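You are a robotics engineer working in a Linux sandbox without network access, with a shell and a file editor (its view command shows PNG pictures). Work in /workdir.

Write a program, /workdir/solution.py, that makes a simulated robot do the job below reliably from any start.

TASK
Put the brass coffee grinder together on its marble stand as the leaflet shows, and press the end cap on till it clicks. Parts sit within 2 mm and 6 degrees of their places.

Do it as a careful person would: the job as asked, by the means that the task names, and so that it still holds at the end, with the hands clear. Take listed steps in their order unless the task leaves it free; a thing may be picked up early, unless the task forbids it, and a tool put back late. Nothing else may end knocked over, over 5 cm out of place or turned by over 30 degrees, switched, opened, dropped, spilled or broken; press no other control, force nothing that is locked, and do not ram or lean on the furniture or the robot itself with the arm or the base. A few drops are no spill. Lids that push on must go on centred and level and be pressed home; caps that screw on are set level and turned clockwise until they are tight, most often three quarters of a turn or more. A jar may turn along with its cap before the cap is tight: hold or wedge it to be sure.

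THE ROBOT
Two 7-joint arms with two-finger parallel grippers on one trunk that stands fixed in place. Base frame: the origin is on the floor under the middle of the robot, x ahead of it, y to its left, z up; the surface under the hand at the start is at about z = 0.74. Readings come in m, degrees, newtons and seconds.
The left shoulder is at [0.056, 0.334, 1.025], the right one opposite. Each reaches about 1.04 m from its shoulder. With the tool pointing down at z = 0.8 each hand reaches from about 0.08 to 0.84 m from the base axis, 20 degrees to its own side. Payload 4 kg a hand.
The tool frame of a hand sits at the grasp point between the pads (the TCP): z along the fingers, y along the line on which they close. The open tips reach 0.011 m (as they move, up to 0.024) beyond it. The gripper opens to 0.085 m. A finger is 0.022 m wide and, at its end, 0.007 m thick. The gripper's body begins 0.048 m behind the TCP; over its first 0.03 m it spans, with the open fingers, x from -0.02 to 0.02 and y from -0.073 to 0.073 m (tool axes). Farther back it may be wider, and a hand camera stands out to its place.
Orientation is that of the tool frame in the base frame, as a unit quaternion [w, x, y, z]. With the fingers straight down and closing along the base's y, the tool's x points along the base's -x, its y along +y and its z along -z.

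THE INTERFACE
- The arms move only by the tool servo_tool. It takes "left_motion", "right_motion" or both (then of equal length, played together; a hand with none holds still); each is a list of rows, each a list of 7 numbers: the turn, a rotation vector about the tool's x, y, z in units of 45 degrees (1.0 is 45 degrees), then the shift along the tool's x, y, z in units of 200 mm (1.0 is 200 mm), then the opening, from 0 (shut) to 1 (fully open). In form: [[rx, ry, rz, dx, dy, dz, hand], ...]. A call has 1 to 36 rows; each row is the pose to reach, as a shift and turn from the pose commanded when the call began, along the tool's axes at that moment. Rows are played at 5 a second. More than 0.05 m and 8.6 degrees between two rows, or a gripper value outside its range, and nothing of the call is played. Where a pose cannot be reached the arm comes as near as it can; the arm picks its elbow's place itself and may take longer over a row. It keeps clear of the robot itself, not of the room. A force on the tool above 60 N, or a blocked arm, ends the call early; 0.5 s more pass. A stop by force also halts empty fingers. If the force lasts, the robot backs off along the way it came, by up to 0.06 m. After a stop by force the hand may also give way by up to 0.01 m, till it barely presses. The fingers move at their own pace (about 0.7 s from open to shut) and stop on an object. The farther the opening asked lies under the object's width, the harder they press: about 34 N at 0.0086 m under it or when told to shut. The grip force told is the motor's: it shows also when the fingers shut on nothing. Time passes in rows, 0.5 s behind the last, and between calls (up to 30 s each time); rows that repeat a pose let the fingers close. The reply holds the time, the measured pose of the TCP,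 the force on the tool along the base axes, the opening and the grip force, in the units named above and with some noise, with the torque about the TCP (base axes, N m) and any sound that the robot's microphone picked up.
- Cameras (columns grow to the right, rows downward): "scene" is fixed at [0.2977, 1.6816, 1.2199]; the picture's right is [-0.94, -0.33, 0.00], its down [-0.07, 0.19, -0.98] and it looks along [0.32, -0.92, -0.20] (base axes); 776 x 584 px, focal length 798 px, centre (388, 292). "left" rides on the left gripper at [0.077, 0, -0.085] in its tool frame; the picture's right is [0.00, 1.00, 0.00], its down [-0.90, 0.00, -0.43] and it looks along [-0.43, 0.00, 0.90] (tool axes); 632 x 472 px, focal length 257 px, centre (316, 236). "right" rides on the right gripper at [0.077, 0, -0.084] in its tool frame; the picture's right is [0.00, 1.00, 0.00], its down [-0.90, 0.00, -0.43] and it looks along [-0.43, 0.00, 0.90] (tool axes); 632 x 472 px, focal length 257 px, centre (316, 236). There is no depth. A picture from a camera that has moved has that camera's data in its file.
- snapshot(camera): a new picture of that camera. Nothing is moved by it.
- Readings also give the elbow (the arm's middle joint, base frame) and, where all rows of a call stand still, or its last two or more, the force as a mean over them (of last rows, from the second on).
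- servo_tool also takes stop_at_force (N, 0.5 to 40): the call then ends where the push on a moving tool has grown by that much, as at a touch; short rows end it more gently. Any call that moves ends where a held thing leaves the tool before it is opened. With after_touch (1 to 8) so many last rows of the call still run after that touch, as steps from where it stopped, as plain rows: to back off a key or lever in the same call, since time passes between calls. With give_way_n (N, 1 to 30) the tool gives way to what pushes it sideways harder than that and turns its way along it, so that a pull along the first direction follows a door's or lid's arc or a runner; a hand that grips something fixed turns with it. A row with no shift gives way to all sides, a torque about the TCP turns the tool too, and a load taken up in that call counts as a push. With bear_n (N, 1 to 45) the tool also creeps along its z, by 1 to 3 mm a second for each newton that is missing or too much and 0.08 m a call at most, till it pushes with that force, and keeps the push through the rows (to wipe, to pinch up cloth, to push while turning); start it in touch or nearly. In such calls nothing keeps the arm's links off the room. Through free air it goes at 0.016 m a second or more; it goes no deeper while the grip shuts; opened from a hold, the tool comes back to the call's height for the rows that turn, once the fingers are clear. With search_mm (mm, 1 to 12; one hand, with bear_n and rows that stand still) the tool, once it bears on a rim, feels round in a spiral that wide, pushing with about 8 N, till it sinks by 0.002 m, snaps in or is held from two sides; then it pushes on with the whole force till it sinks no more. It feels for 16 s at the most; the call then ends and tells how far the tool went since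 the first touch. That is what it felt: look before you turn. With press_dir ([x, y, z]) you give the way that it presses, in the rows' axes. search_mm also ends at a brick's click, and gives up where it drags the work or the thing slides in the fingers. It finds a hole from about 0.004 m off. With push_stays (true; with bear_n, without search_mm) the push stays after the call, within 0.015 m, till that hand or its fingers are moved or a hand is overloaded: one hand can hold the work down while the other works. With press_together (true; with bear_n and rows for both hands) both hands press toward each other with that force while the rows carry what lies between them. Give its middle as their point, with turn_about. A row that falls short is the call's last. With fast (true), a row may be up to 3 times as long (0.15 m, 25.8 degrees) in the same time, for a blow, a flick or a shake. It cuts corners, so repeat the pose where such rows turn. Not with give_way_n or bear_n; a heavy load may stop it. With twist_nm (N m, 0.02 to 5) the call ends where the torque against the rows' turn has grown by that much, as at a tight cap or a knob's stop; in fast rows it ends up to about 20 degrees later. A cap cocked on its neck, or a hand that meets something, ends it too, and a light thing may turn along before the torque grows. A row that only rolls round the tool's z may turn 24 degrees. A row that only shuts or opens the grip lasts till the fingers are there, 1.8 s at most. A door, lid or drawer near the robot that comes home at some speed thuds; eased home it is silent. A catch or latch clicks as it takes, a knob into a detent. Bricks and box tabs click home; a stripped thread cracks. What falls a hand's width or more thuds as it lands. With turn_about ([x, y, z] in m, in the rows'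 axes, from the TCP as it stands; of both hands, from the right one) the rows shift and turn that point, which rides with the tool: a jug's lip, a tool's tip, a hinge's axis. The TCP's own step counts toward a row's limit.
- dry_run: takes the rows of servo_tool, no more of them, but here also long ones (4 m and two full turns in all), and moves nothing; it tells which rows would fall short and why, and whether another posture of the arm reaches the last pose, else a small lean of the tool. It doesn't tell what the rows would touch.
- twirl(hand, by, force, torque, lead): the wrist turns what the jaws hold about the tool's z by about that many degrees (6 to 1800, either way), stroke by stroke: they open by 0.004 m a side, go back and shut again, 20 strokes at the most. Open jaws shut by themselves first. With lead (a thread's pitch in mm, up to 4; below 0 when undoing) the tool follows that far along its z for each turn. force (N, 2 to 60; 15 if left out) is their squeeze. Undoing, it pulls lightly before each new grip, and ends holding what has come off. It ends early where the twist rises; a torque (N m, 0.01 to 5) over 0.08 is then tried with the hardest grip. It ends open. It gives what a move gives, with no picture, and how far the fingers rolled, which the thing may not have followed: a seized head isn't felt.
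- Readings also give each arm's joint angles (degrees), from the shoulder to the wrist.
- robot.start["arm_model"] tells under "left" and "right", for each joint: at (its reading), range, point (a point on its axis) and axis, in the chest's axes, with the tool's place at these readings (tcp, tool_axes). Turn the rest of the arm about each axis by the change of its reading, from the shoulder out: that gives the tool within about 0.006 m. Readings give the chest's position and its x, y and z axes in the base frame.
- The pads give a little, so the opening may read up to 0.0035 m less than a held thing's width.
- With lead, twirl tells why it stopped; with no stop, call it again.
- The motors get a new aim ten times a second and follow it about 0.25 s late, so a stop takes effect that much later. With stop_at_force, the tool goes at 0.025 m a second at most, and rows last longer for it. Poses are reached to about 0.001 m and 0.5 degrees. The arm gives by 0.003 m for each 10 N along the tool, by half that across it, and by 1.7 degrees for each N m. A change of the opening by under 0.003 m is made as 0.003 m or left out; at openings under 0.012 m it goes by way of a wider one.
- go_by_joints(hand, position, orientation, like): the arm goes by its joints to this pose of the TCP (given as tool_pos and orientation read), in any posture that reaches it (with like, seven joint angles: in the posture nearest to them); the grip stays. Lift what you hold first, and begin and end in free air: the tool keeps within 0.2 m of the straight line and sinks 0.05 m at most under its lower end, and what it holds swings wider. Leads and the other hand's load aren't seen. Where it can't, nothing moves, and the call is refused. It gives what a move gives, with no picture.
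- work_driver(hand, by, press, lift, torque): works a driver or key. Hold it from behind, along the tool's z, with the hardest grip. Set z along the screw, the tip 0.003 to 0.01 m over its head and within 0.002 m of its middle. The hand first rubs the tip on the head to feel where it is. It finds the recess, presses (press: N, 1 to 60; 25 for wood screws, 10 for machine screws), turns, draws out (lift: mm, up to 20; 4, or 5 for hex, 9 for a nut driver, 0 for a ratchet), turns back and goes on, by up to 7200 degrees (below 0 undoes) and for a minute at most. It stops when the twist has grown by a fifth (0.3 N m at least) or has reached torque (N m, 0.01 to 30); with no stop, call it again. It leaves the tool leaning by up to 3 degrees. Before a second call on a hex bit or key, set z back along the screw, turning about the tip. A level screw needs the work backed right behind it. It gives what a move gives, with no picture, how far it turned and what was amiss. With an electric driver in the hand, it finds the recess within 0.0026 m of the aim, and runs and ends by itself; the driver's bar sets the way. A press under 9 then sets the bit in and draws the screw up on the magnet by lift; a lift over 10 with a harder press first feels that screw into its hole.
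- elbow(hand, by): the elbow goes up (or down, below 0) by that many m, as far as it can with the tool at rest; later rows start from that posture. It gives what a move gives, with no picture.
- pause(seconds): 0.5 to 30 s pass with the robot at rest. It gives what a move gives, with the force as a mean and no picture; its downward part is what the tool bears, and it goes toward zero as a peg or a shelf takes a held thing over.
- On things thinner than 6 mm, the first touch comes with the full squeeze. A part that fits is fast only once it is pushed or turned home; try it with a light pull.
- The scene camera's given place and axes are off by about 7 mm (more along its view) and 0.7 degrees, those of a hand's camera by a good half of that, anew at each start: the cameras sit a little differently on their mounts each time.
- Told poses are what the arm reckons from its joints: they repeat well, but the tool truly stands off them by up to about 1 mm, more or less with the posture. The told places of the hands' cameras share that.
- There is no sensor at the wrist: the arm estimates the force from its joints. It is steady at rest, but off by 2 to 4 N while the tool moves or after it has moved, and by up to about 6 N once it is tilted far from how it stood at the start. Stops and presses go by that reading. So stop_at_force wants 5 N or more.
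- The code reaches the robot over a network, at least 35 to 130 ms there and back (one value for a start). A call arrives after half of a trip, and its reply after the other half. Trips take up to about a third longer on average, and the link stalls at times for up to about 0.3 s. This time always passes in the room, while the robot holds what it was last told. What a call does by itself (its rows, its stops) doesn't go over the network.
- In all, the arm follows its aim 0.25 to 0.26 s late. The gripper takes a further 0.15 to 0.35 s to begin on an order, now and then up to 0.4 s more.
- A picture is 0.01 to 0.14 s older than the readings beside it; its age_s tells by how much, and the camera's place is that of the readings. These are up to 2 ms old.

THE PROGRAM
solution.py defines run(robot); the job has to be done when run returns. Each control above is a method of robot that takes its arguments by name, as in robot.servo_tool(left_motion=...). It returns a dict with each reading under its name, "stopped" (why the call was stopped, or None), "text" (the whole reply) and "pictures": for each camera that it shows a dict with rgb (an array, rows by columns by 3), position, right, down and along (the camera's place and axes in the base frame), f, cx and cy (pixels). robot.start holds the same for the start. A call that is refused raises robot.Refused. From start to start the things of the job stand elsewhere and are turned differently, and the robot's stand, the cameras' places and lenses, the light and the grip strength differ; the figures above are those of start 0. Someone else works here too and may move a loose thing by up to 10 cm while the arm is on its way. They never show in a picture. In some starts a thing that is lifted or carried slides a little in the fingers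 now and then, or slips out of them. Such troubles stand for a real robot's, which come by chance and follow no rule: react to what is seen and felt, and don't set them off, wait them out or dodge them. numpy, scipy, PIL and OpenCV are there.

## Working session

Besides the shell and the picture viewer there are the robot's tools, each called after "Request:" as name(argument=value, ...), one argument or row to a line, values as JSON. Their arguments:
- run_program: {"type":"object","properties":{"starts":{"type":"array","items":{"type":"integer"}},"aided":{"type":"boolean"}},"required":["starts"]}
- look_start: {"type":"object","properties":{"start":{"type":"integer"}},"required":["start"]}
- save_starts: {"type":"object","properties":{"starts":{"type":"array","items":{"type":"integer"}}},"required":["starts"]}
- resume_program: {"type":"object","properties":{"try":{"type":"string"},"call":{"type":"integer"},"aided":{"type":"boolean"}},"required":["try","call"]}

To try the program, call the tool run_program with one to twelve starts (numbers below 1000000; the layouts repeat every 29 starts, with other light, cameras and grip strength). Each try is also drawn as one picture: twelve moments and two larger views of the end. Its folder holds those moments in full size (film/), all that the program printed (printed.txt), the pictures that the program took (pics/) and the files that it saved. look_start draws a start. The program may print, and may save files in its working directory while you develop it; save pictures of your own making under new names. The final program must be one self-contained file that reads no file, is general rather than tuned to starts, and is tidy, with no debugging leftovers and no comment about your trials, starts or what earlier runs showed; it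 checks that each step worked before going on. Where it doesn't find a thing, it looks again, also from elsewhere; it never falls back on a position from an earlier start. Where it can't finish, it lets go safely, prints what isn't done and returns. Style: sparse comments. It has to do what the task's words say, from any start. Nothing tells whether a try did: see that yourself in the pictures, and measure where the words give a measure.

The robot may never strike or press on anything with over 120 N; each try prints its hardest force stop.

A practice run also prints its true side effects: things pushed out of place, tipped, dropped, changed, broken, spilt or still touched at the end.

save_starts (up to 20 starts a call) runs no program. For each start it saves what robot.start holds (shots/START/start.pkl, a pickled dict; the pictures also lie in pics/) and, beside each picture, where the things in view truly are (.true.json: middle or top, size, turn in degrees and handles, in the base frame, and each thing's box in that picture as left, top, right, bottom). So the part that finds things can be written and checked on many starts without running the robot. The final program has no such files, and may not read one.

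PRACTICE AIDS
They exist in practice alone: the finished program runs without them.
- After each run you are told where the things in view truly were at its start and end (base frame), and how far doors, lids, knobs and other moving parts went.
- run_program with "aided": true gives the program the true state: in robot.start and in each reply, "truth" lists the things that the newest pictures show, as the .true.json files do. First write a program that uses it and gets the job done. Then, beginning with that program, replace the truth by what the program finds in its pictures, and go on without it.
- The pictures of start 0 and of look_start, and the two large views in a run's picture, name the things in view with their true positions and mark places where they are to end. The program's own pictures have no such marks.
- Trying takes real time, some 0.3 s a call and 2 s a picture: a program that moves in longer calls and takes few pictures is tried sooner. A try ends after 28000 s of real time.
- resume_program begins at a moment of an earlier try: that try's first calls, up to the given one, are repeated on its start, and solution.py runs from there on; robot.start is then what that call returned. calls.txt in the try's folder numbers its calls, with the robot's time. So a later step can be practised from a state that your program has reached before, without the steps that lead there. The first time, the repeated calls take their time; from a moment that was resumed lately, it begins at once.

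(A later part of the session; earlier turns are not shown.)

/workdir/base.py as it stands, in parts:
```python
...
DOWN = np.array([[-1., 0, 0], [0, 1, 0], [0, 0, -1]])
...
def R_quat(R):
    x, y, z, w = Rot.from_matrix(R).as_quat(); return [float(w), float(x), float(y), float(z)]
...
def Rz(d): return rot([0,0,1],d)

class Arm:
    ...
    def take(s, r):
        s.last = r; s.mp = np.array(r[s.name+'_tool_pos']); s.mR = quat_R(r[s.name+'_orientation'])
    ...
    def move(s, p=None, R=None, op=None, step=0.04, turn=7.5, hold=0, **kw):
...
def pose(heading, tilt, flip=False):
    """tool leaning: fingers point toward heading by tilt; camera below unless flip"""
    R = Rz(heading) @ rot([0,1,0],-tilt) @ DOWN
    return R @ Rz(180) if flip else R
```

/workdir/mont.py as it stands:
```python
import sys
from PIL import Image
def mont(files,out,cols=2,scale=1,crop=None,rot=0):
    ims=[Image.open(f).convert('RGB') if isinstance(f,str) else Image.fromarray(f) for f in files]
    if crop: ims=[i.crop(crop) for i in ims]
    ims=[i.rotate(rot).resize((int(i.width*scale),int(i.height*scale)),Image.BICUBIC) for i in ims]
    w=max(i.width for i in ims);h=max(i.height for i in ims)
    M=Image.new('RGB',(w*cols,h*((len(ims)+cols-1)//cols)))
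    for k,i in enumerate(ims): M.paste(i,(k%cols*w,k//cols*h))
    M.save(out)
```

View /tmp/a.png

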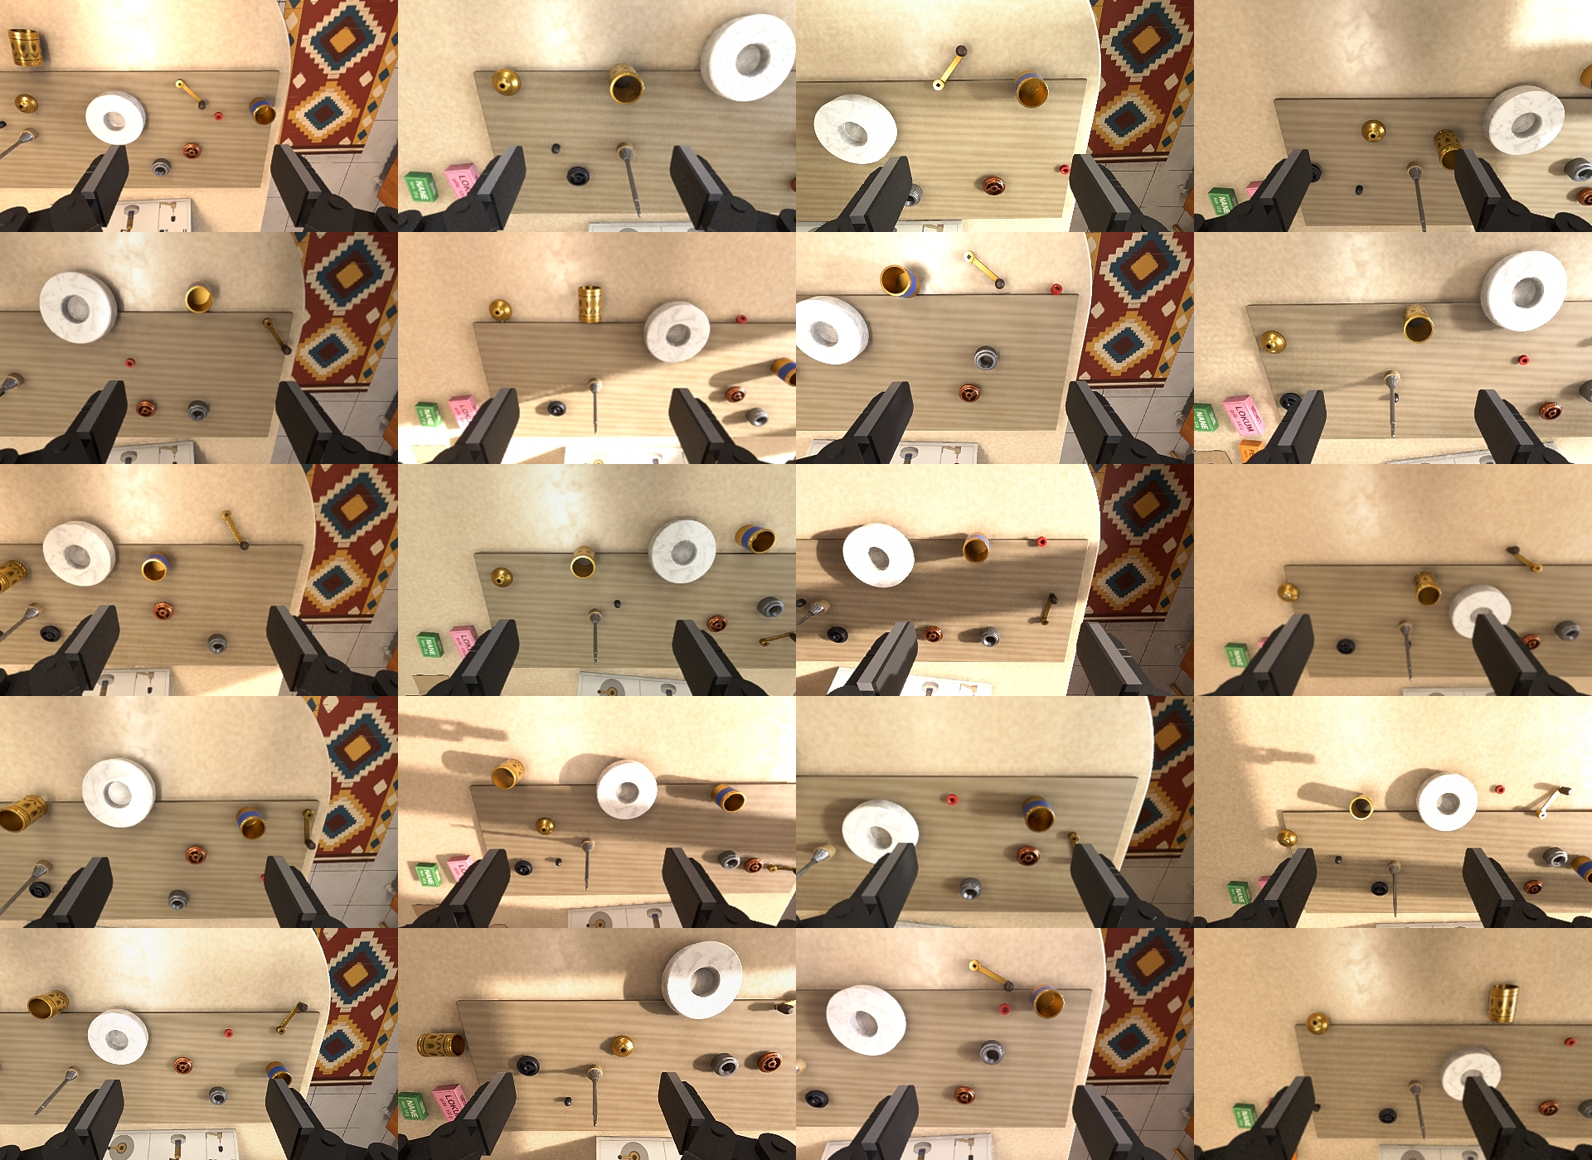

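```bash
cd /workdir; cat > kin.py <<'E'
class Chain:
    def __init__(s, start, name):
        m = start['arm_model'][name]
        s.at = np.array(m['at']); s.lim = np.array(m['range']); s.pt = np.array(m['point']); s.ax = np.array(m['axis'])
        s.ax /= np.linalg.norm(s.ax,axis=1)[:,None]
        s.tcp = np.array(m['tcp']); s.R0 = np.array(m['tool_axes']).T
        s.chest = np.array(start['chest position'])
    def fk(s, q):
        R = np.eye(3); t = s.chest.copy(); P=[]; A=[]
        Rs = Rot.from_rotvec(s.ax*np.radians(q-s.at)[:,None]).as_matrix()
        for i in range(7):
            P.append(R@s.pt[i]+t); A.append(R@s.ax[i])
            t = t+R@(s.pt[i]-Rs[i]@s.pt[i]); R = R@Rs[i]
        return R@s.tcp+t, R@s.R0, np.array(P), np.array(A)
    def ik(s, p, R, q, j3=None, it=60):
        q = np.array(q,float)
        for k in range(it):
            t, Rt, P, A = s.fk(q)
            e = np.r_[p-t, 0.3*Rot.from_matrix(R@Rt.T).as_rotvec()]
            J = np.vstack([np.cross(A,t-P).T, 0.3*A.T])
            if j3 is not None:
                J=np.vstack([J,0.1*np.eye(7)[2]]); e=np.r_[e,0.1*np.radians(j3-q[2])]
            if np.linalg.norm(e)<2e-4: break
            d = np.linalg.solve(J.T@J+1e-4*np.eye(7), J.T@e)
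            q += np.degrees(d*min(1,0.5/np.abs(d).max()))
        q=(q+180)%360-180
        return q, np.linalg.norm(e[:6])
E
cat > t1.py <<'E'
exec(open('base.py').read()); exec(open('kin.py').read())
st=pickle.load(open('shots/1/start.pkl','rb'))
np.set_printoptions(precision=1,suppress=True,linewidth=150)
C=Chain(st,'left')
print(C.fk(np.array([24.0, 57.9, -23.4, 34.1, 39.1, 66.8, 139.0]))[0]*1000)
for p in [(0.55,0,0.82),(0.55,-0.19,0.95),(0.68,-0.05,0.95),(0.48,0.1,0.95),(0.77,0.33,0.765),(0.45,0.2,0.765)]:
  for h in [-100,-80,-60,-40,-20,0,20,40]:
    q,e=C.ik(np.array(p),pose(h,35),st['left_joint angles'],-25)
    print(p,h,q,round(e,4),C.fk(q)[2][3]*100)
E
python3 t1.py
```

```text
[789.7  -0.8 986. ]
(0.55, 0, 0.82) -100 [  2.5  53.  -25.   84.6 -22.4  42.5 -81. ] 0.0 [ 39.4  32.1 128. ]
(0.55, 0, 0.82) -80 [  2.9  47.8 -25.   97.8 -32.6  23.4 -88.9] 0.0 [ 37.   32.  130.9]
(0.55, 0, 0.82) -60 [  6.9  44.2 -25.  107.3 -52.2   5.  -89.9] 0.0001 [ 35.   30.1 132.8]
(0.55, 0, 0.82) -40 [ 14.1  42.5 -25.  111.9 124.8  11.8  69.7] 0.0 [ 33.5  26.7 133.7]
(0.55, 0, 0.82) -20 [ 22.7  42.9 -25.  110.7 104.4  26.8  66.1] 0.0 [ 32.5  22.6 133.5]
(0.55, 0, 0.82) 0 [ 30.1  45.4 -25.  103.9  86.4  41.   61.9] 0.0 [ 32.1  18.6 132.2]
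(0.55, 0, 0.82) 20 [ 35.3  49.7 -25.   92.8  72.1  55.1  57.4] 0.0 [ 32.4  15.1 129.9]
(0.55, 0, 0.82) 40 [ 38.2  55.4 -25.   78.6  61.4  69.4  52.1] 0.0 [ 33.5  12.1 126.6]
(0.55, -0.19, 0.95) -100 [  23.4   52.8  -25.    55.7  -13.3   58.4 -110.8] 0.0 [ 36.8  20.3 128.1]
(0.55, -0.19, 0.95) -80 [  24.3   45.8  -25.    70.4   -7.7   39.8 -133.3] 0.0 [ 33.5  21.2 132. ]
(0.55, -0.19, 0.95) -60 [  28.5   41.9  -25.    78.1   13.5   29.1 -172.5] 0.0 [ 30.8  20.2 134. ]
(0.55, -0.19, 0.95) -40 [ 34.9  41.3 -25.   79.2  42.1  32.8 140.8] 0.0 [ 29.   17.7 134.3]
(0.55, -0.19, 0.95) -20 [ 41.8  44.1 -25.   73.6  54.4  47.1 111.7] 0.0 [ 28.1  14.1 132.8]
(0.55, -0.19, 0.95) 0 [ 47.9  50.1 -25.   61.3  56.7  64.7  95.3] 0.0001 [ 28.    9.6 129.7]
(0.55, -0.19, 0.95) 20 [ 53.4  59.4 -25.   40.9  56.7  83.8  86.2] 0.0001 [ 28.    4.4 124.1]
(0.55, -0.19, 0.95) 40 [ 58.2  70.8 -25.   14.5  58.1 102.4  81.3] 0.0152 [ 27.4  -0.4 116.5]
(0.68, -0.05, 0.95) -100 [  11.5   63.1  -25.    32.4  -12.2   79.2 -100.4] 0.0 [ 42.8  26.1 121.7]
(0.68, -0.05, 0.95) -80 [   9.    52.6  -25.    56.   -11.8   55.3 -116.3] 0.0 [ 38.9  28.4 128.2]
(0.68, -0.05, 0.95) -60 [  10.6   46.2  -25.    69.6   -3.3   37.8 -141.7] 0.0 [ 35.8  28.  131.8]
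(0.68, -0.05, 0.95) -40 [ 15.3  43.  -25.   76.   21.   30.1 176.1] 0.0 [ 33.6  26.1 133.4]
(0.68, -0.05, 0.95) -20 [ 21.8  43.2 -25.   75.4  45.7  36.9 133.7] 0.0 [ 32.8  22.9 133.3]
(0.68, -0.05, 0.95) 0 [ 28.5  46.9 -25.   67.9  54.9  52.2 108.7] 0.0 [ 33.1  19.  131.4]
(0.68, -0.05, 0.95) 20 [ 34.5  53.9 -25.   53.2  56.6  70.3  94.5] 0.0001 [ 34.2  14.3 127.5]
(0.68, -0.05, 0.95) 40 [ 40.6  65.5 -25.   26.8  57.6  90.9  88.6] 0.0 [ 35.4   8.6 120.2]
(0.48, 0.1, 0.95) -100 [ -9.9  31.5 -25.   97.5 -27.3  55.5 -75.6] 0.0 [ 27.3  37.3 138.5]
(0.48, 0.1, 0.95) -80 [-10.6  24.7 -25.  109.1 -35.7  40.4 -85.2] 0.0 [ 22.9  36.8 140.8]
(0.48, 0.1, 0.95) -60 [ -7.2  18.6 -25.  118.4 -42.   24.7 -99.3] 0.0 [ 19.   35.2 142.4]
(0.48, 0.1, 0.95) -40 [   1.1   14.8  -25.   123.8  -19.6    9.5 -145.1] 0.0001 [ 16.5  33.4 143.2]
(0.48, 0.1, 0.95) -20 [ 12.6  14.5 -25.  124.1  61.4  16.7 109.1] 0.0 [ 16.1  31.3 143.3]
(0.48, 0.1, 0.95) 0 [ 23.2  18.  -25.  119.2  64.4  35.5  82.8] 0.0 [ 17.9  28.5 142.6]
(0.48, 0.1, 0.95) 20 [ 30.1  23.8 -25.  110.4  58.5  53.   68.4] 0.0 [ 20.8  25.1 141.1]
(0.48, 0.1, 0.95) 40 [ 33.4  30.6 -25.   99.   52.1  68.4  57.1] 0.0 [ 24.   21.8 138.8]
(0.77, 0.33, 0.765) -100 [-15.5  86.  -25.   12.5  -6.6  94.9 -69.1] 0.0313 [ 46.3  44.8 105.7]
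(0.77, 0.33, 0.765) -80 [-20.6  77.5 -25.   34.7 -11.1  72.2 -82. ] 0.0001 [ 44.2  48.  111.8]
(0.77, 0.33, 0.765) -60 [-24.2  68.3 -25.   59.1 -14.9  46.6 -94.3] 0.0001 [ 41.3  49.5 118.3]
(0.77, 0.33, 0.765) -40 [ -23.9   62.5  -25.    74.8  -15.2   25.  -111.5] 0.0 [ 39.8  48.6 122.2]
(0.77, 0.33, 0.765) -20 [ -20.4   59.1  -25.    84.4   21.1    8.9 -167.2] 0.0001 [ 39.5  46.1 124.3]
(0.77, 0.33, 0.765) 0 [-14.4  57.9 -25.   87.6  89.1  16.8 103.7] 0.0001 [ 40.2  42.4 125.1]
(0.77, 0.33, 0.765) 20 [ -7.6  59.  -25.   84.3  87.3  32.1  84.7] 0.0001 [ 41.5  38.3 124.3]
(0.77, 0.33, 0.765) 40 [ -1.4  62.5 -25.   74.7  77.   47.5  76.4] 0.0 [ 43.2  34.5 122.2]
(0.45, 0.2, 0.765) -100 [-23.2  50.7 -25.  110.8 -26.7  34.  -51.1] 0.0 [ 35.6  46.3 129.3]
(0.45, 0.2, 0.765) -80 [-25.1  48.  -25.  122.6 -57.8  19.8 -36. ] 0.0 [ 33.9  46.7 130.8]
(0.45, 0.2, 0.765) -60 [ -23.1   46.7  -25.   133.5   51.3  -18.2 -164. ] 0.0002 [ 33.7  45.5 131.5]
(0.45, 0.2, 0.765) -40 [ -15.1   47.   -25.   142.2    8.1  -33.9 -146. ] 0.0 [ 35.4  41.5 131.3]
(0.45, 0.2, 0.765) -20 [  -1.3   47.8  -25.   146.1  -17.1  -48.3 -154.7] 0.0 [ 37.   34.3 130.9]
(0.45, 0.2, 0.765) 0 [ 13.   47.1 -25.  143.2 137.5  51.8  14.6] 0.0 [ 36.   26.7 131.3]
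(0.45, 0.2, 0.765) 20 [ 22.   46.6 -25.  135.1 110.9  50.7  12.9] 0.0 [ 34.4  22.2 131.6]
(0.45, 0.2, 0.765) 40 [ 25.8  47.7 -25.  124.2  86.7  53.   16.3] 0.0 [ 34.1  20.1 131. ]
```

```bash
cd /workdir; cat >> kin.py <<'E'
    def best(s, p, R, q0, side):
        out=[]
        rad=np.degrees(np.arctan2(p[1]*side-0.33,p[0]-0.06))
        for j3 in (-50,-25,0,20):
            for j5,j6,j7 in ((0,60,-100),(0,60,100),(80,60,0),(-80,60,0),(0,-50,0)):
                q,e=s.ik(p,R,[-rad,40,j3,90,j5,j6,j7],j3)
                m=np.minimum(q-s.lim[:,0],s.lim[:,1]-q)
                if e>1e-3 or m.min()<4: continue
                c=np.sum(np.maximum(0,35-m)**2)/400+max(0,35-abs(q[5]))**2/200+abs(j3+25)/50+np.abs(q-q0).max()/200
                out.append((c,q))
        return min(out,key=lambda x:x[0]) if out else (np.inf,None)

class Arm2(Arm):
    def __init__(s, robot, name):
        super().__init__(robot,name); s.C=Chain(robot.start,name); s.side=1 if name=='left' else -1
    @property
    def q(s): return np.array(s.last[s.name+'_joint angles'])
    def go(s,p,R):
        p=np.asarray(p,float); c,q=s.C.best(p,R,s.q,s.side)
        r=s.robot.go_by_joints(hand=s.name,position=[float(v) for v in p],orientation=R_quat(R),like=[float(v) for v in q])
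        s.take(r); s.p,s.R=p,R
        print(s.name,'go',q.round(),s.q,((s.mp-p)*1000).round(1),r['clock'])
        return r
def cam_pose(c,a,right):
    a=np.array(a,float);a/=np.linalg.norm(a); right=np.array(right,float); right-=a*(a@right); right/=np.linalg.norm(right)
    Ct = np.array([[0,1,0],[-0.903,0,-0.429],[-0.429,0,0.903]]).T
    R = Rot.from_matrix(np.stack([right,np.cross(a,right),a],1)@Ct.T).as_matrix()
    return np.asarray(c)-R@np.array([0.077,0,-0.085]), R
E
cat > ex3.py <<'E'
def run(robot):
    L=Arm2(robot,'left'); Rr=Arm2(robot,'right')
    T={t['name']:t for t in robot.start['truth']}
    log=[]
    def snap(A,H,tag):
        r=robot.snapshot(camera=A.name); log.append((tag,A.name,H.name,r['pictures'][A.name],H.mp.copy(),H.mR.copy(),H.last[H.name+'_grip_width'],r['truth']))
    for H,O,names in [(L,Rr,['grinder cup','copper bearing','burr ring','grinder crank','red collar']),(Rr,L,['grinder barrel','domed lid','black bearing','end cap','burr spindle'])]:
        sd=H.side
        S=np.array([0.5,0.0,1.0])
        H.go([0.45,0.35*sd,1.05],pose(-70*sd,0))
        # observer: camera looks toward the holder, its gripper under the camera
        O.go([0.45,-0.35*sd,1.05],pose(70*sd,0))
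        a=np.array([0,sd,-0.15]); 
        p,R=cam_pose(S+[0,-0.075*sd,0.0],a,np.cross([0,0,-1],a))
        pb=p+[0,-0.1*sd,0]
        O.go(pb,R)
        for n in names:
            t=T[n]; c=np.array(t['centre']); lo,hi=t['foot_top_z']; w=t['size'][1]
            hd=-70*sd
            if n=='grinder crank': hd=t['yaw']+180; c=c+Rz(t['yaw'])@[0.0,0,0]; w=0.01
            z=max(lo+0.025,hi+0.008) if n not in('burr spindle',) else hi-0.03
            if n=='grinder cup' or n=='grinder barrel': z=hi+0.008
            if n in ('burr ring','copper bearing','black bearing','domed lid'): z=lo+0.0245
            if n in ('red collar','grinder crank'): z=lo+0.0255
            if n=='end cap': z=lo+0.028
            g=np.array([c[0],c[1],z]); Rg=pose(hd,0)
            if n=='end cap': Rg=pose(0,0)@Rz(0); Rg=pose(55,0)
            H.go(g*[1,1,0]+[0,0,0.98],Rg)
            op=min(1,(w+0.025)/0.085)
            H.move(g+[0,0,0.03],op=op); H.move(g,step=0.01,stop_at_force=10); r=H.move(op=0,hold=5)
            print(n,r[H.name+'_grip_width'],r[H.name+'_gripper_force'],r['stopped'],H.mp)
            snap(H,H,n+' held')
            H.move(H.p+[0,0,0.03],step=0.01); H.move(g*[1,1,0]+[0,0,1.0+(0.08 if n=='burr spindle' else 0)])
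            off=np.array([0,0,z-c[2]])
            for tilt,dz in ([(0,0),(50,0)] if n!='burr spindle' else [(0,0.06),(0,-0.04)]):
                Rs=pose(-90*sd,tilt)
                ps=S+Rs@DOWN.T@off*1 if False else S-Rs[:,2]*off[2]+[0,0,dz]
                H.go(ps+[0,0.04*sd,0],Rs); H.move(ps); 
                if n=='burr spindle' and dz<0: 
                    O.move(p+[0,0.01*sd,0.0]); snap(O,H,n+' top'); H.move(R=Rs@Rz(-45)); snap(O,H,n+' top45'); H.move(R=Rs)
                else:
                    O.move(p); snap(O,H,n+f' {tilt}')
                O.move(pb)
            H.go(g*[1,1,0]+[0,0,1.0+(0.08 if n=='burr spindle' else 0)],Rg); H.move(g+[0,0,0.02]); H.move(g+[0,0,0.0005],step=0.005,stop_at_force=8); H.move(op=op,hold=4); H.move(g*[1,1,0]+[0,0,0.99])
            pickle.dump(log,open('log3.pkl','wb'))
E
cat base.py kin.py ex3.py > solution.py
```

```text
(no output)
```

Request:
run_program(
  starts=[1],
  aided=true,
)

```text
start 1: the program crashed; ended at 16 s after 3 calls; force stops 0; side effects: none; picture: runs/006_start1/film.png
truly, at the start (base frame, m): marble stand middle [0.539, -0.189, 0.767], turned 13.0 degrees; grinder cup middle [0.563, 0.083, 0.777], turned -125.0 degrees; black bearing middle [0.738, -0.378, 0.76], turned 66.0 degrees; burr spindle middle [0.67, -0.185, 0.827], turned -90.0 degrees; burr ring middle [0.743, 0.198, 0.764], turned 55.0 degrees; grinder barrel middle [0.487, -0.062, 0.771], turned -167.0 degrees; copper bearing middle [0.75, 0.064, 0.76], turned -154.0 degrees; domed lid middle [0.523, -0.313, 0.762], turned -47.0 degrees; red collar middle [0.453, 0.225, 0.744], turned -108.0 degrees; grinder crank middle [0.601, 0.359, 0.766], turned -160.0 degrees; end cap middle [0.727, -0.218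, 0.761], turned 36.0 degrees; grinder board middle [0.685, -0.025, 0.753], turned -90.0 degrees
truly, at the end (base frame, m): marble stand middle [0.539, -0.189, 0.767], turned 13.0 degrees; grinder cup middle [0.563, 0.083, 0.777], turned -125.0 degrees; black bearing middle [0.738, -0.378, 0.76], turned 66.0 degrees; burr spindle middle [0.67, -0.185, 0.827], turned -90.0 degrees; burr ring middle [0.743, 0.198, 0.764], turned 55.0 degrees; grinder barrel middle [0.487, -0.062, 0.771], turned -167.0 degrees; copper bearing middle [0.75, 0.064, 0.76], turned -154.0 degrees; domed lid middle [0.523, -0.313, 0.762], turned -47.0 degrees; red collar middle [0.453, 0.225, 0.744], turned -108.0 degrees; grinder crank middle [0.601, 0.359, 0.766], turned -160.0 degrees; end cap middle [0.727, -0.218, 0.761], turned 36.0 degrees
left go [ -23.   13.  -25.   92.    6.   76. -113.] [ -20.5   13.1  -22.1   92.     5.2   75.9 -112.3] [-0.4  0.  -0.1] 13.8
right go [ -23.   13.  -25.   92.    6.   76. -113.] [ -20.9   13.2  -22.7   91.9    5.2   75.9 -112.4] [ 0.2  0.9 -0.2] 16.0
Traceback (most recent call last):
  File "solution.py", line 124, in run
    O.go(pb,R)
    ~~~~^^^^^^
  File "solution.py", line 100, in go
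    r=s.robot.go_by_joints(hand=s.name,position=[float(v) for v in p],orientation=R_quat(R),like=[float(v) for v in q])
Refused: it found no way there; nothing moved
```

```bash
cd /workdir; python3 - <<'E'
s=open('kin.py').read()
s=s.replace("""        r=s.robot.go_by_joints(hand=s.name,position=[float(v) for v in p],orientation=R_quat(R),like=[float(v) for v in q])
        s.take(r); s.p,s.R=p,R
""","""        try:
            r=s.robot.go_by_joints(hand=s.name,position=[float(v) for v in p],orientation=R_quat(R),like=[float(v) for v in q])
            s.take(r); s.p,s.R=p,R
        except s.robot.Refused as e:
            print('refused',e,s.q,q); r=s.move(p,R)
""")
open('kin.py','w').write(s)
s=open('ex3.py').read()
s=s.replace("O.go([0.45,-0.35*sd,1.05],pose(70*sd,0))","O.go([0.45,-0.3*sd,1.05],pose(90*sd,10,True))").replace("a=np.array([0,sd,-0.15])","a=np.array([0,sd,-0.5])")
open('ex3.py','w').write(s)
E
cat base.py kin.py ex3.py > solution.py
```

```text
(no output)
```

Request:
run_program(
  starts=[1],
  aided=true,
)

```text
start 1: the program crashed; ended at 70 s after 25 calls; force stops 0; side effects: none; picture: runs/007_start1/film.png
truly, at the start (base frame, m): marble stand middle [0.539, -0.189, 0.767], turned 13.0 degrees; grinder cup middle [0.563, 0.083, 0.777], turned -125.0 degrees; black bearing middle [0.738, -0.378, 0.76], turned 66.0 degrees; burr spindle middle [0.67, -0.185, 0.827], turned -90.0 degrees; burr ring middle [0.743, 0.198, 0.764], turned 55.0 degrees; grinder barrel middle [0.487, -0.062, 0.771], turned -167.0 degrees; copper bearing middle [0.75, 0.064, 0.76], turned -154.0 degrees; domed lid middle [0.523, -0.313, 0.762], turned -47.0 degrees; red collar middle [0.453, 0.225, 0.744], turned -108.0 degrees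; grinder crank middle [0.601, 0.359, 0.766], turned -160.0 degrees; end cap middle [0.727, -0.218, 0.761], turned 36.0 degrees; grinder board middle [0.685, -0.025, 0.753], turned -90.0 degrees
truly, at the end (base frame, m): marble stand middle [0.539, -0.189, 0.767], turned 13.0 degrees; grinder cup middle [0.563, 0.083, 0.777], turned -124.0 degrees; black bearing middle [0.738, -0.378, 0.76], turned 66.0 degrees; burr spindle middle [0.67, -0.185, 0.827], turned -90.0 degrees; burr ring middle [0.743, 0.198, 0.764], turned 55.0 degrees; grinder barrel middle [0.487, -0.062, 0.771], turned -167.0 degrees; copper bearing middle [0.75, 0.064, 0.76], turned -154.0 degrees; domed lid middle [0.523, -0.313, 0.762], turned -47.0 degrees; red collar middle [0.453, 0.225, 0.744], turned -108.0 degrees; grinder crank middle [0.601, 0.359, 0.766], turned -159.0 degrees; end cap middle [0.727, -0.218, 0.761], turned 36.0 degrees; grinder board middle [0.685, -0.025, 0.753], turned -90.0 degrees
left go [ -23.   13.  -25.   92.    6.   76. -113.] [ -20.5   13.1  -22.1   92.     5.2   75.9 -112.3] [-0.4  0.  -0.1] 13.8
right go [-23.  14. -25.  92.  -4.  75.  90.] [-23.1  13.7 -24.9  92.3  -4.3  75.1  90. ] [-0.1 -0.1  0.1] 25.6
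right go [-26.  65. -25. 104. 111. -71. -20.] [-26.   64.6 -25.1 104.2 110.6 -71.2 -19.4] [ 0.4  0.1 -0.3] 33.8
left go [  14.   40.  -25.   65.   16.   78. -147.] [  13.7   39.8  -25.1   64.9   16.    78.8 -146.9] [-0.1 -0.2 -0.8] 36.5
grinder cup 0.0454 36.2 None [0.5629 0.0834 0.8101]
left go [  20.   33.  -25.   66.   13.   83. -133.] [  20.    33.4  -25.4   66.1   13.8   83.6 -133.5] [-0.6 -0.3  0.4] 46.7
left go [-14.  29. -25.  99. -47.  57. -71.] [-13.5  28.7 -24.8  98.5 -46.5  57.5 -70.8] [ 0.1  0.3 -0.2] 54.6
left go [  14.   39.  -25.   63.   16.   82. -146.] [  15.2   38.5  -22.3   62.7   13.8   81.1 -145.3] [ 0.1 -0.3 -0.3] 63.0
Traceback (most recent call last):
  File "solution.py", line 139, in run
    H.go(g*[1,1,0]+[0,0,0.98],Rg)
    ~~~~^^^^^^^^^^^^^^^^^^^^^^^^^
  File "solution.py", line 101, in go
    r=s.robot.go_by_joints(hand=s.name,position=[float(v) for v in p],orientation=R_quat(R),like=[float(v) for v in q])
                                                                                                                    ^
TypeError: 'NoneType' object is not iterable
```

```bash
cd /workdir; ls runs/007_start1 runs/007_start1/pics; python3 -c "
from mont import *; import glob
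f=sorted(glob.glob('runs/007_start1/pics/*.png'))[3:]
mont(f,'/tmp/a.png',2,1.2)"
```

```text
runs/007_start1:
calls.txt
film
film.png
log3.pkl
pics
printed.txt
solution.py

runs/007_start1/pics:
000_left.json
000_left.png
000_right.json
000_right.png
000_scene.json
000_scene.png
012_left.json
012_left.png
019_right.json
019_right.png
025_right.json
025_right.png
```

View /tmp/a.png

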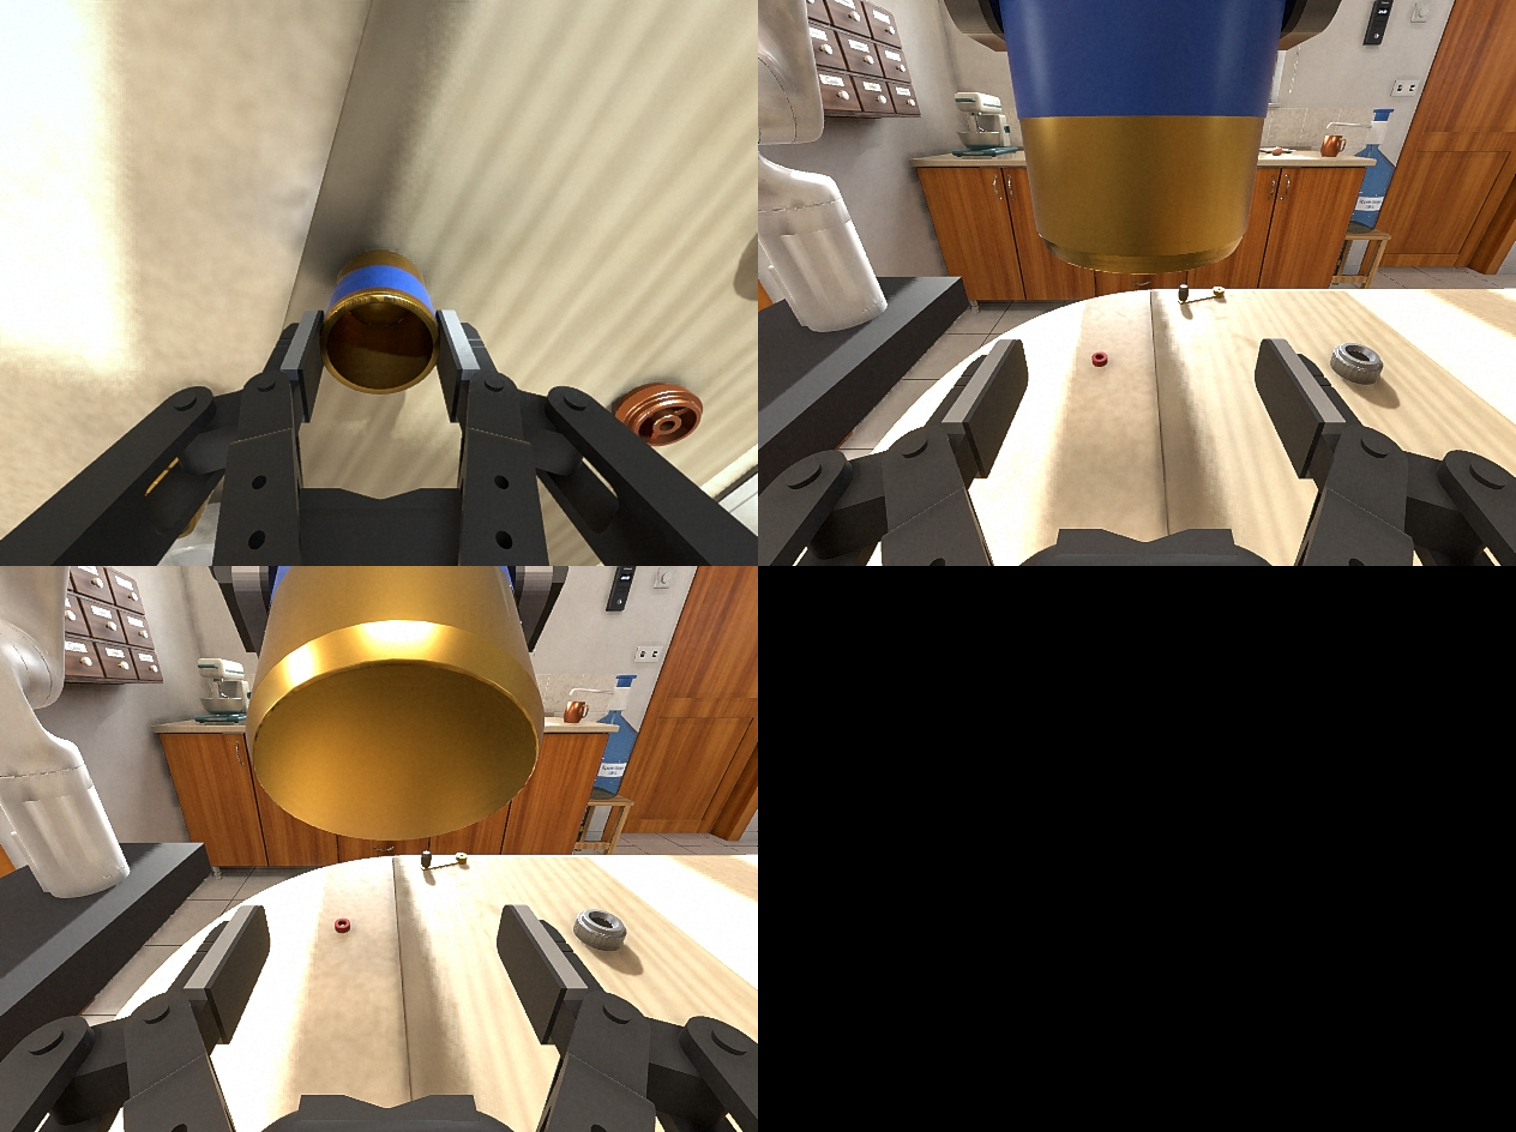

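```bash
cd /workdir; cat > ex3.py <<'E'
def tipz(w): return 0.011+0.0572*(np.sqrt(1-(0.656-(0.085-w)/2/0.0572)**2)-0.755)
def run(robot):
    L=Arm2(robot,'left'); Rr=Arm2(robot,'right')
    T={t['name']:t for t in robot.start['truth']}
    log=[]
    def snap(A,H,tag):
        r=robot.snapshot(camera=A.name); log.append((tag,A.name,H.name,r['pictures'][A.name],H.mp.copy(),H.mR.copy(),H.last[H.name+'_grip_width'],r['truth'],cin.copy(),Rin.copy()))
    for H,O,names in [(L,Rr,['grinder cup','copper bearing','burr ring','grinder crank','red collar']),(Rr,L,['grinder barrel','domed lid','black bearing','burr spindle','end cap'])]:
        sd=H.side
        S=np.array([0.5,0.0,1.0])
        H.go([0.45,0.35*sd,1.05],pose(-70*sd,0))
        O.go([0.45,-0.3*sd,1.05],pose(90*sd,10,True))
        a=np.array([0,sd,-0.5]); 
        p,R=cam_pose(S+[0,-0.075*sd,0.0],a,np.cross([0,0,-1],a))
        pb=p+[0,-0.1*sd,0]
        O.go(pb,R)
        for n in names:
            t=T[n]; c=np.array(t['centre']); lo,hi=t['foot_top_z']; w=t['size'][1]
            hd=-60*sd; th=35
            if n=='grinder crank': hd=t['yaw']+180; w=0.008; th=0
            if n=='red collar': hd=-90; th=0
            if n=='end cap': hd=-30; th=25
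            if n=='grinder barrel': hd=-10; th=0
            if n=='domed lid': hd=90
            if n=='grinder cup': hd=-90
            Rg=pose(hd,th); s_,c_=np.sin(np.radians(th)),np.cos(np.radians(th))
            z=lo+0.011*s_+tipz(w)*c_+0.0015
            if n in('grinder cup','grinder barrel'): z=hi+0.005
            if n=='burr spindle': z=hi-0.05; hd=90; Rg=pose(hd,th)
            if n=='end cap': z+=0.003
            g=np.array([c[0],c[1],z])-Rz(hd)@[0.0087*(th>0),0,0]
            cin=Rg.T@(c-g); Rin=Rg.T
            up=1.0+(0.05 if n=='burr spindle' else 0)
            H.go(g*[1,1,0]+[0,0,0.98],Rg)
            op=min(1,(w+0.025)/0.085)
            H.move(g+[0,0,0.03],op=op); snap(H,H,n+' pre'); H.move(g,step=0.01,stop_at_force=10); r=H.move(op=0,hold=5)
            print(n,r[H.name+'_grip_width'],r[H.name+'_gripper_force'],r['stopped'],H.mp)
            H.move(H.p+[0,0,0.03],step=0.01); snap(H,H,n+' held'); H.move(g*[1,1,0]+[0,0,up])
            views=[(0,0,0),(55,0,0),(-45,0,0)]
            if n=='burr spindle': views=[(0,0.06,0),(0,-0.06,0),(0,-0.06,45)]
            if n=='grinder crank': views=[(0,0,90),(55,0,0)]
            if th==0 and n!='grinder crank': views=views[:2]
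            first=True
            for tilt,dz,yw in views:
                Rs=pose(-90*sd+yw*sd,tilt+th)
                ps=S-Rs@cin+[0,0,dz]
                if n=='grinder crank' and tilt: ps=S-Rs@(cin+[0.032,0,-0.01])+[0,0,0.0]
                if first: H.go(ps,Rs)
                else: H.move(ps,Rs)
                first=False
                O.move(p+[0,(0.02 if w<0.03 and n!='grinder crank' else 0)*sd,0]); snap(O,H,n+f' {tilt} {dz} {yw}')
                O.move(pb)
            H.go(g*[1,1,0]+[0,0,up],Rg); H.move(g+[0,0,0.02]); H.move(g+[0,0,0.0005],step=0.005,stop_at_force=8); H.move(op=op,hold=4); H.move(g*[1,1,0]+[0,0,0.99])
            pickle.dump(log,open('log3.pkl','wb'))
E
cat base.py kin.py ex3.py > solution.py
```

```text
(no output)
```

Request:
run_program(
  starts=[1],
  aided=true,
)

```text
start 1: the program ran to its end; ended at 516 s after 245 calls; force stops 0; side effects: none; picture: runs/008_start1/film.png
truly, at the start (base frame, m): marble stand middle [0.539, -0.189, 0.767], turned 13.0 degrees; grinder cup middle [0.563, 0.083, 0.777], turned -125.0 degrees; black bearing middle [0.738, -0.378, 0.76], turned 66.0 degrees; burr spindle middle [0.67, -0.185, 0.827], turned -90.0 degrees; burr ring middle [0.743, 0.198, 0.764], turned 55.0 degrees; grinder barrel middle [0.487, -0.062, 0.771], turned -167.0 degrees; copper bearing middle [0.75, 0.064, 0.76], turned -154.0 degrees; domed lid middle [0.523, -0.313, 0.762], turned -47.0 degrees; red collar middle [0.453, 0.225, 0.744], turned -108.0 degrees; grinder crank middle [0.601, 0.359, 0.766], turned -160.0 degrees; end cap middle [0.727, -0.218, 0.761], turned 36.0 degrees; grinder board middle [0.685, -0.025, 0.753], turned -90.0 degrees
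truly, at the end (base frame, m): marble stand middle [0.539, -0.189, 0.767], turned 13.0 degrees; grinder cup middle [0.563, 0.083, 0.777], turned -125.0 degrees; black bearing middle [0.738, -0.378, 0.76], turned 66.0 degrees; burr spindle middle [0.67, -0.185, 0.827], turned -89.0 degrees; burr ring middle [0.743, 0.198, 0.764], turned 54.0 degrees; grinder barrel middle [0.487, -0.063, 0.771], turned -167.0 degrees; copper bearing middle [0.691, 0.112, 0.76], turned -156.0 degrees; domed lid middle [0.523, -0.313, 0.762], turned -46.0 degrees; red collar middle [0.453, 0.225, 0.744], turned -113.0 degrees; grinder crank middle [0.6, 0.359, 0.767], turned -160.0 degrees; end cap middle [0.727, -0.218, 0.761], turned 36.0 degrees; grinder board middle [0.685, -0.025, 0.753], turned -90.0 degrees; grinder leaflet middle [0.991, -0.071, 0.873], turned -87.0 degrees; turkish delight box middle [0.764, -0.51, 0.751], turned 6.0 degrees; fruit leather pack middle [0.895, -0.53, 0.749], turned -8.0 degrees
truly, parts that move: brown mailer left lid wing turns from 90 (shut) to 0 (open) degrees: 0 at the start, 0 to 0 on the way, 0 at the end; brown mailer left back ear turns from 90 (shut) to 0 (open) degrees: 0 at the start, 0 to 0 on the way, 0 at the end
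-0.6  0.  -0.3] 257.8
left go [-23.  14. -25.  92.  -4.  75.  90.] [-24.3  13.9 -26.5  92.3  -3.8  75.1  89.3] [ 0.1  0.1 -0.3] 268.8
left go [-26.  65. -25. 104. 111. -71. -20.] [-26.1  65.  -25.4 103.9 111.2 -71.3 -19.8] [-0.3  0.  -0.5] 277.1
right go [ 17.  32. -25.  79.  14.  72. 127.] [ 16.   32.3 -27.3  78.7  15.   72.7 125.8] [ 0.  -0.1 -0.1] 290.0
grinder barrel 0.0454 36.6 None [ 0.4868 -0.0617  0.8071]
right go [  25.   37.  -25.   60.   15.   86. -136.] [  24.9   36.5  -24.9   60.    14.7   86.3 -136.2] [-0.1 -0.1  0.5] 313.0
refused it found no way there; nothing moved [-30.1  42.4 -59.2  99.8 -27.1  40.4 -86.6] [ 17.24925595  30.9462071  -25.00614809  76.32857053  12.97802599
  75.50155943 127.64719501]
right go [ 17.  31. -25.  76.  13.  76. 128.] [  71.2   59.7  101.3   78.6  -61.3  105.2 -175.3] [-0.3  1.5 -0.2] 325.1
right go [-36.  34. -25.  87. -21.  72. -68.] [-34.7  33.3 -23.1  87.4 -22.7  71.9 -66.8] [-0.4  0.4 -0.3] 339.0
domed lid 0.0445 36.4 None [ 0.5226 -0.3212  0.7774]
right go [  1.  28. -25.  90. -26.  54. -99.] [  1.4  27.5 -25.4  89.8 -25.4  53.2 -99.7] [-0.1  0.6 -0.1] 350.5
right go [-36.  32. -25.  85. -22.  75. -69.] [-34.5  32.3 -23.2  84.8 -22.4  75.4 -68.6] [ 0.4 -0.1 -0.2] 369.3
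right go [ -30.   51.  -25.   54.  -16.   69. -101.] [ -29.6   51.   -24.7   53.7  -16.    69.1 -100.5] [ 0.2  0.1 -0.8] 378.8
black bearing 0.0454 36.9 None [ 0.7336 -0.3852  0.7781]
right go [  1.  27. -25.  90. -26.  54. -99.] [  2.5  27.  -23.4  89.8 -26.9  53.8 -98.4] [-0.6 -0.1  0.3] 390.4
right go [ -29.   50.  -25.   51.  -15.   72. -102.] [ -28.6   49.7  -22.9   51.7  -17.1   71.7 -101. ] [ 0.1 -0.5 -0.3] 412.0
right go [-14.  49. -25.  57. -17.  76. -88.] [-13.6  49.1 -23.2  57.  -18.1  75.9 -87.7] [-0.2  0.4 -0.2] 420.7
burr spindle 0.008 36.9 None [ 0.6698 -0.1937  0.8509]
right go [   2.   24.  -25.   81.  -24.   64. -105.] [   1.6   24.3  -25.2   81.5  -24.2   63.5 -104.9] [-0.2  0.2 -0.3] 431.8
right go [-13.  47. -25.  48. -17.  85. -93.] [-12.8  47.1 -23.9  47.7 -17.7  85.6 -92.9] [ 0.4 -0.4  0.4] 450.4
right go [   6.   43.  -25.   65. -139.  -65.  -68.] [   6.    42.9  -25.8   64.8 -138.3  -64.8  -67.9] [-0.7 -0.3  0.1] 465.4
end cap 0.0 19.6 None [ 0.7226 -0.2109  0.8199]
right go [   7.   28.  -25.   82.  -12.   60. -114.] [   7.8   27.8  -24.1   82.6  -12.9   60.1 -112.9] [-0.1 -0.   0.4] 481.8
right go [   7.   42.  -25.   62. -140.  -67.  -66.] [   6.7   42.1  -24.9   62.  -140.2  -67.3  -65.8] [ 0.3 -0.3  0.1] 509.6
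```

```bash
cd /workdir; grep -v ' go ' runs/008_start1/printed.txt; python3 -c "
from mont import *; import pickle
log=pickle.load(open('runs/008_start1/log3.pkl','rb'))
for i,l in enumerate(log): print(i,l[0])
o=[l[3]['rgb'][:260,130:500] for l in log if l[1]!=l[2]]
mont(o,'/tmp/a.png',4,1.08)
o=[l[3]['rgb'][180:440,130:500] for l in log if l[1]==l[2]]
mont(o,'/tmp/b.png',4,1.08)
"
```

```text
grinder cup 0.0454 36.8 None [0.5626 0.0916 0.8072]
copper bearing 0.0 28.4 None [0.7457 0.0718 0.7778]
burr ring 0.0454 36.6 None [0.7385 0.2054 0.778 ]
grinder crank 0.0 27.3 None [0.6013 0.359  0.7798]
red collar 0.0176 36.4 None [0.4527 0.2248 0.7657]
grinder barrel 0.0454 36.6 None [ 0.4868 -0.0617  0.8071]
refused it found no way there; nothing moved [-30.1  42.4 -59.2  99.8 -27.1  40.4 -86.6] [ 17.24925595  30.9462071  -25.00614809  76.32857053  12.97802599
  75.50155943 127.64719501]
domed lid 0.0445 36.4 None [ 0.5226 -0.3212  0.7774]
black bearing 0.0454 36.9 None [ 0.7336 -0.3852  0.7781]
burr spindle 0.008 36.9 None [ 0.6698 -0.1937  0.8509]
end cap 0.0 19.6 None [ 0.7226 -0.2109  0.8199]
0 grinder cup pre
1 grinder cup held
2 grinder cup 0 0 0
3 grinder cup 55 0 0
4 grinder cup -45 0 0
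5 copper bearing pre
6 copper bearing held
7 copper bearing 0 0 0
8 copper bearing 55 0 0
9 copper bearing -45 0 0
10 burr ring pre
11 burr ring held
12 burr ring 0 0 0
13 burr ring 55 0 0
14 burr ring -45 0 0
15 grinder crank pre
16 grinder crank held
17 grinder crank 0 0 90
18 grinder crank 55 0 0
19 red collar pre
20 red collar held
21 red collar 0 0 0
22 red collar 55 0 0
23 grinder barrel pre
24 grinder barrel held
25 grinder barrel 0 0 0
26 grinder barrel 55 0 0
27 domed lid pre
28 domed lid held
29 domed lid 0 0 0
30 domed lid 55 0 0
31 domed lid -45 0 0
32 black bearing pre
33 black bearing held
34 black bearing 0 0 0
35 black bearing 55 0 0
36 black bearing -45 0 0
37 burr spindle pre
38 burr spindle held
39 burr spindle 0 0.06 0
40 burr spindle 0 -0.06 0
41 burr spindle 0 -0.06 45
42 end cap pre
43 end cap held
44 end cap 0 0 0
45 end cap 55 0 0
46 end cap -45 0 0
```

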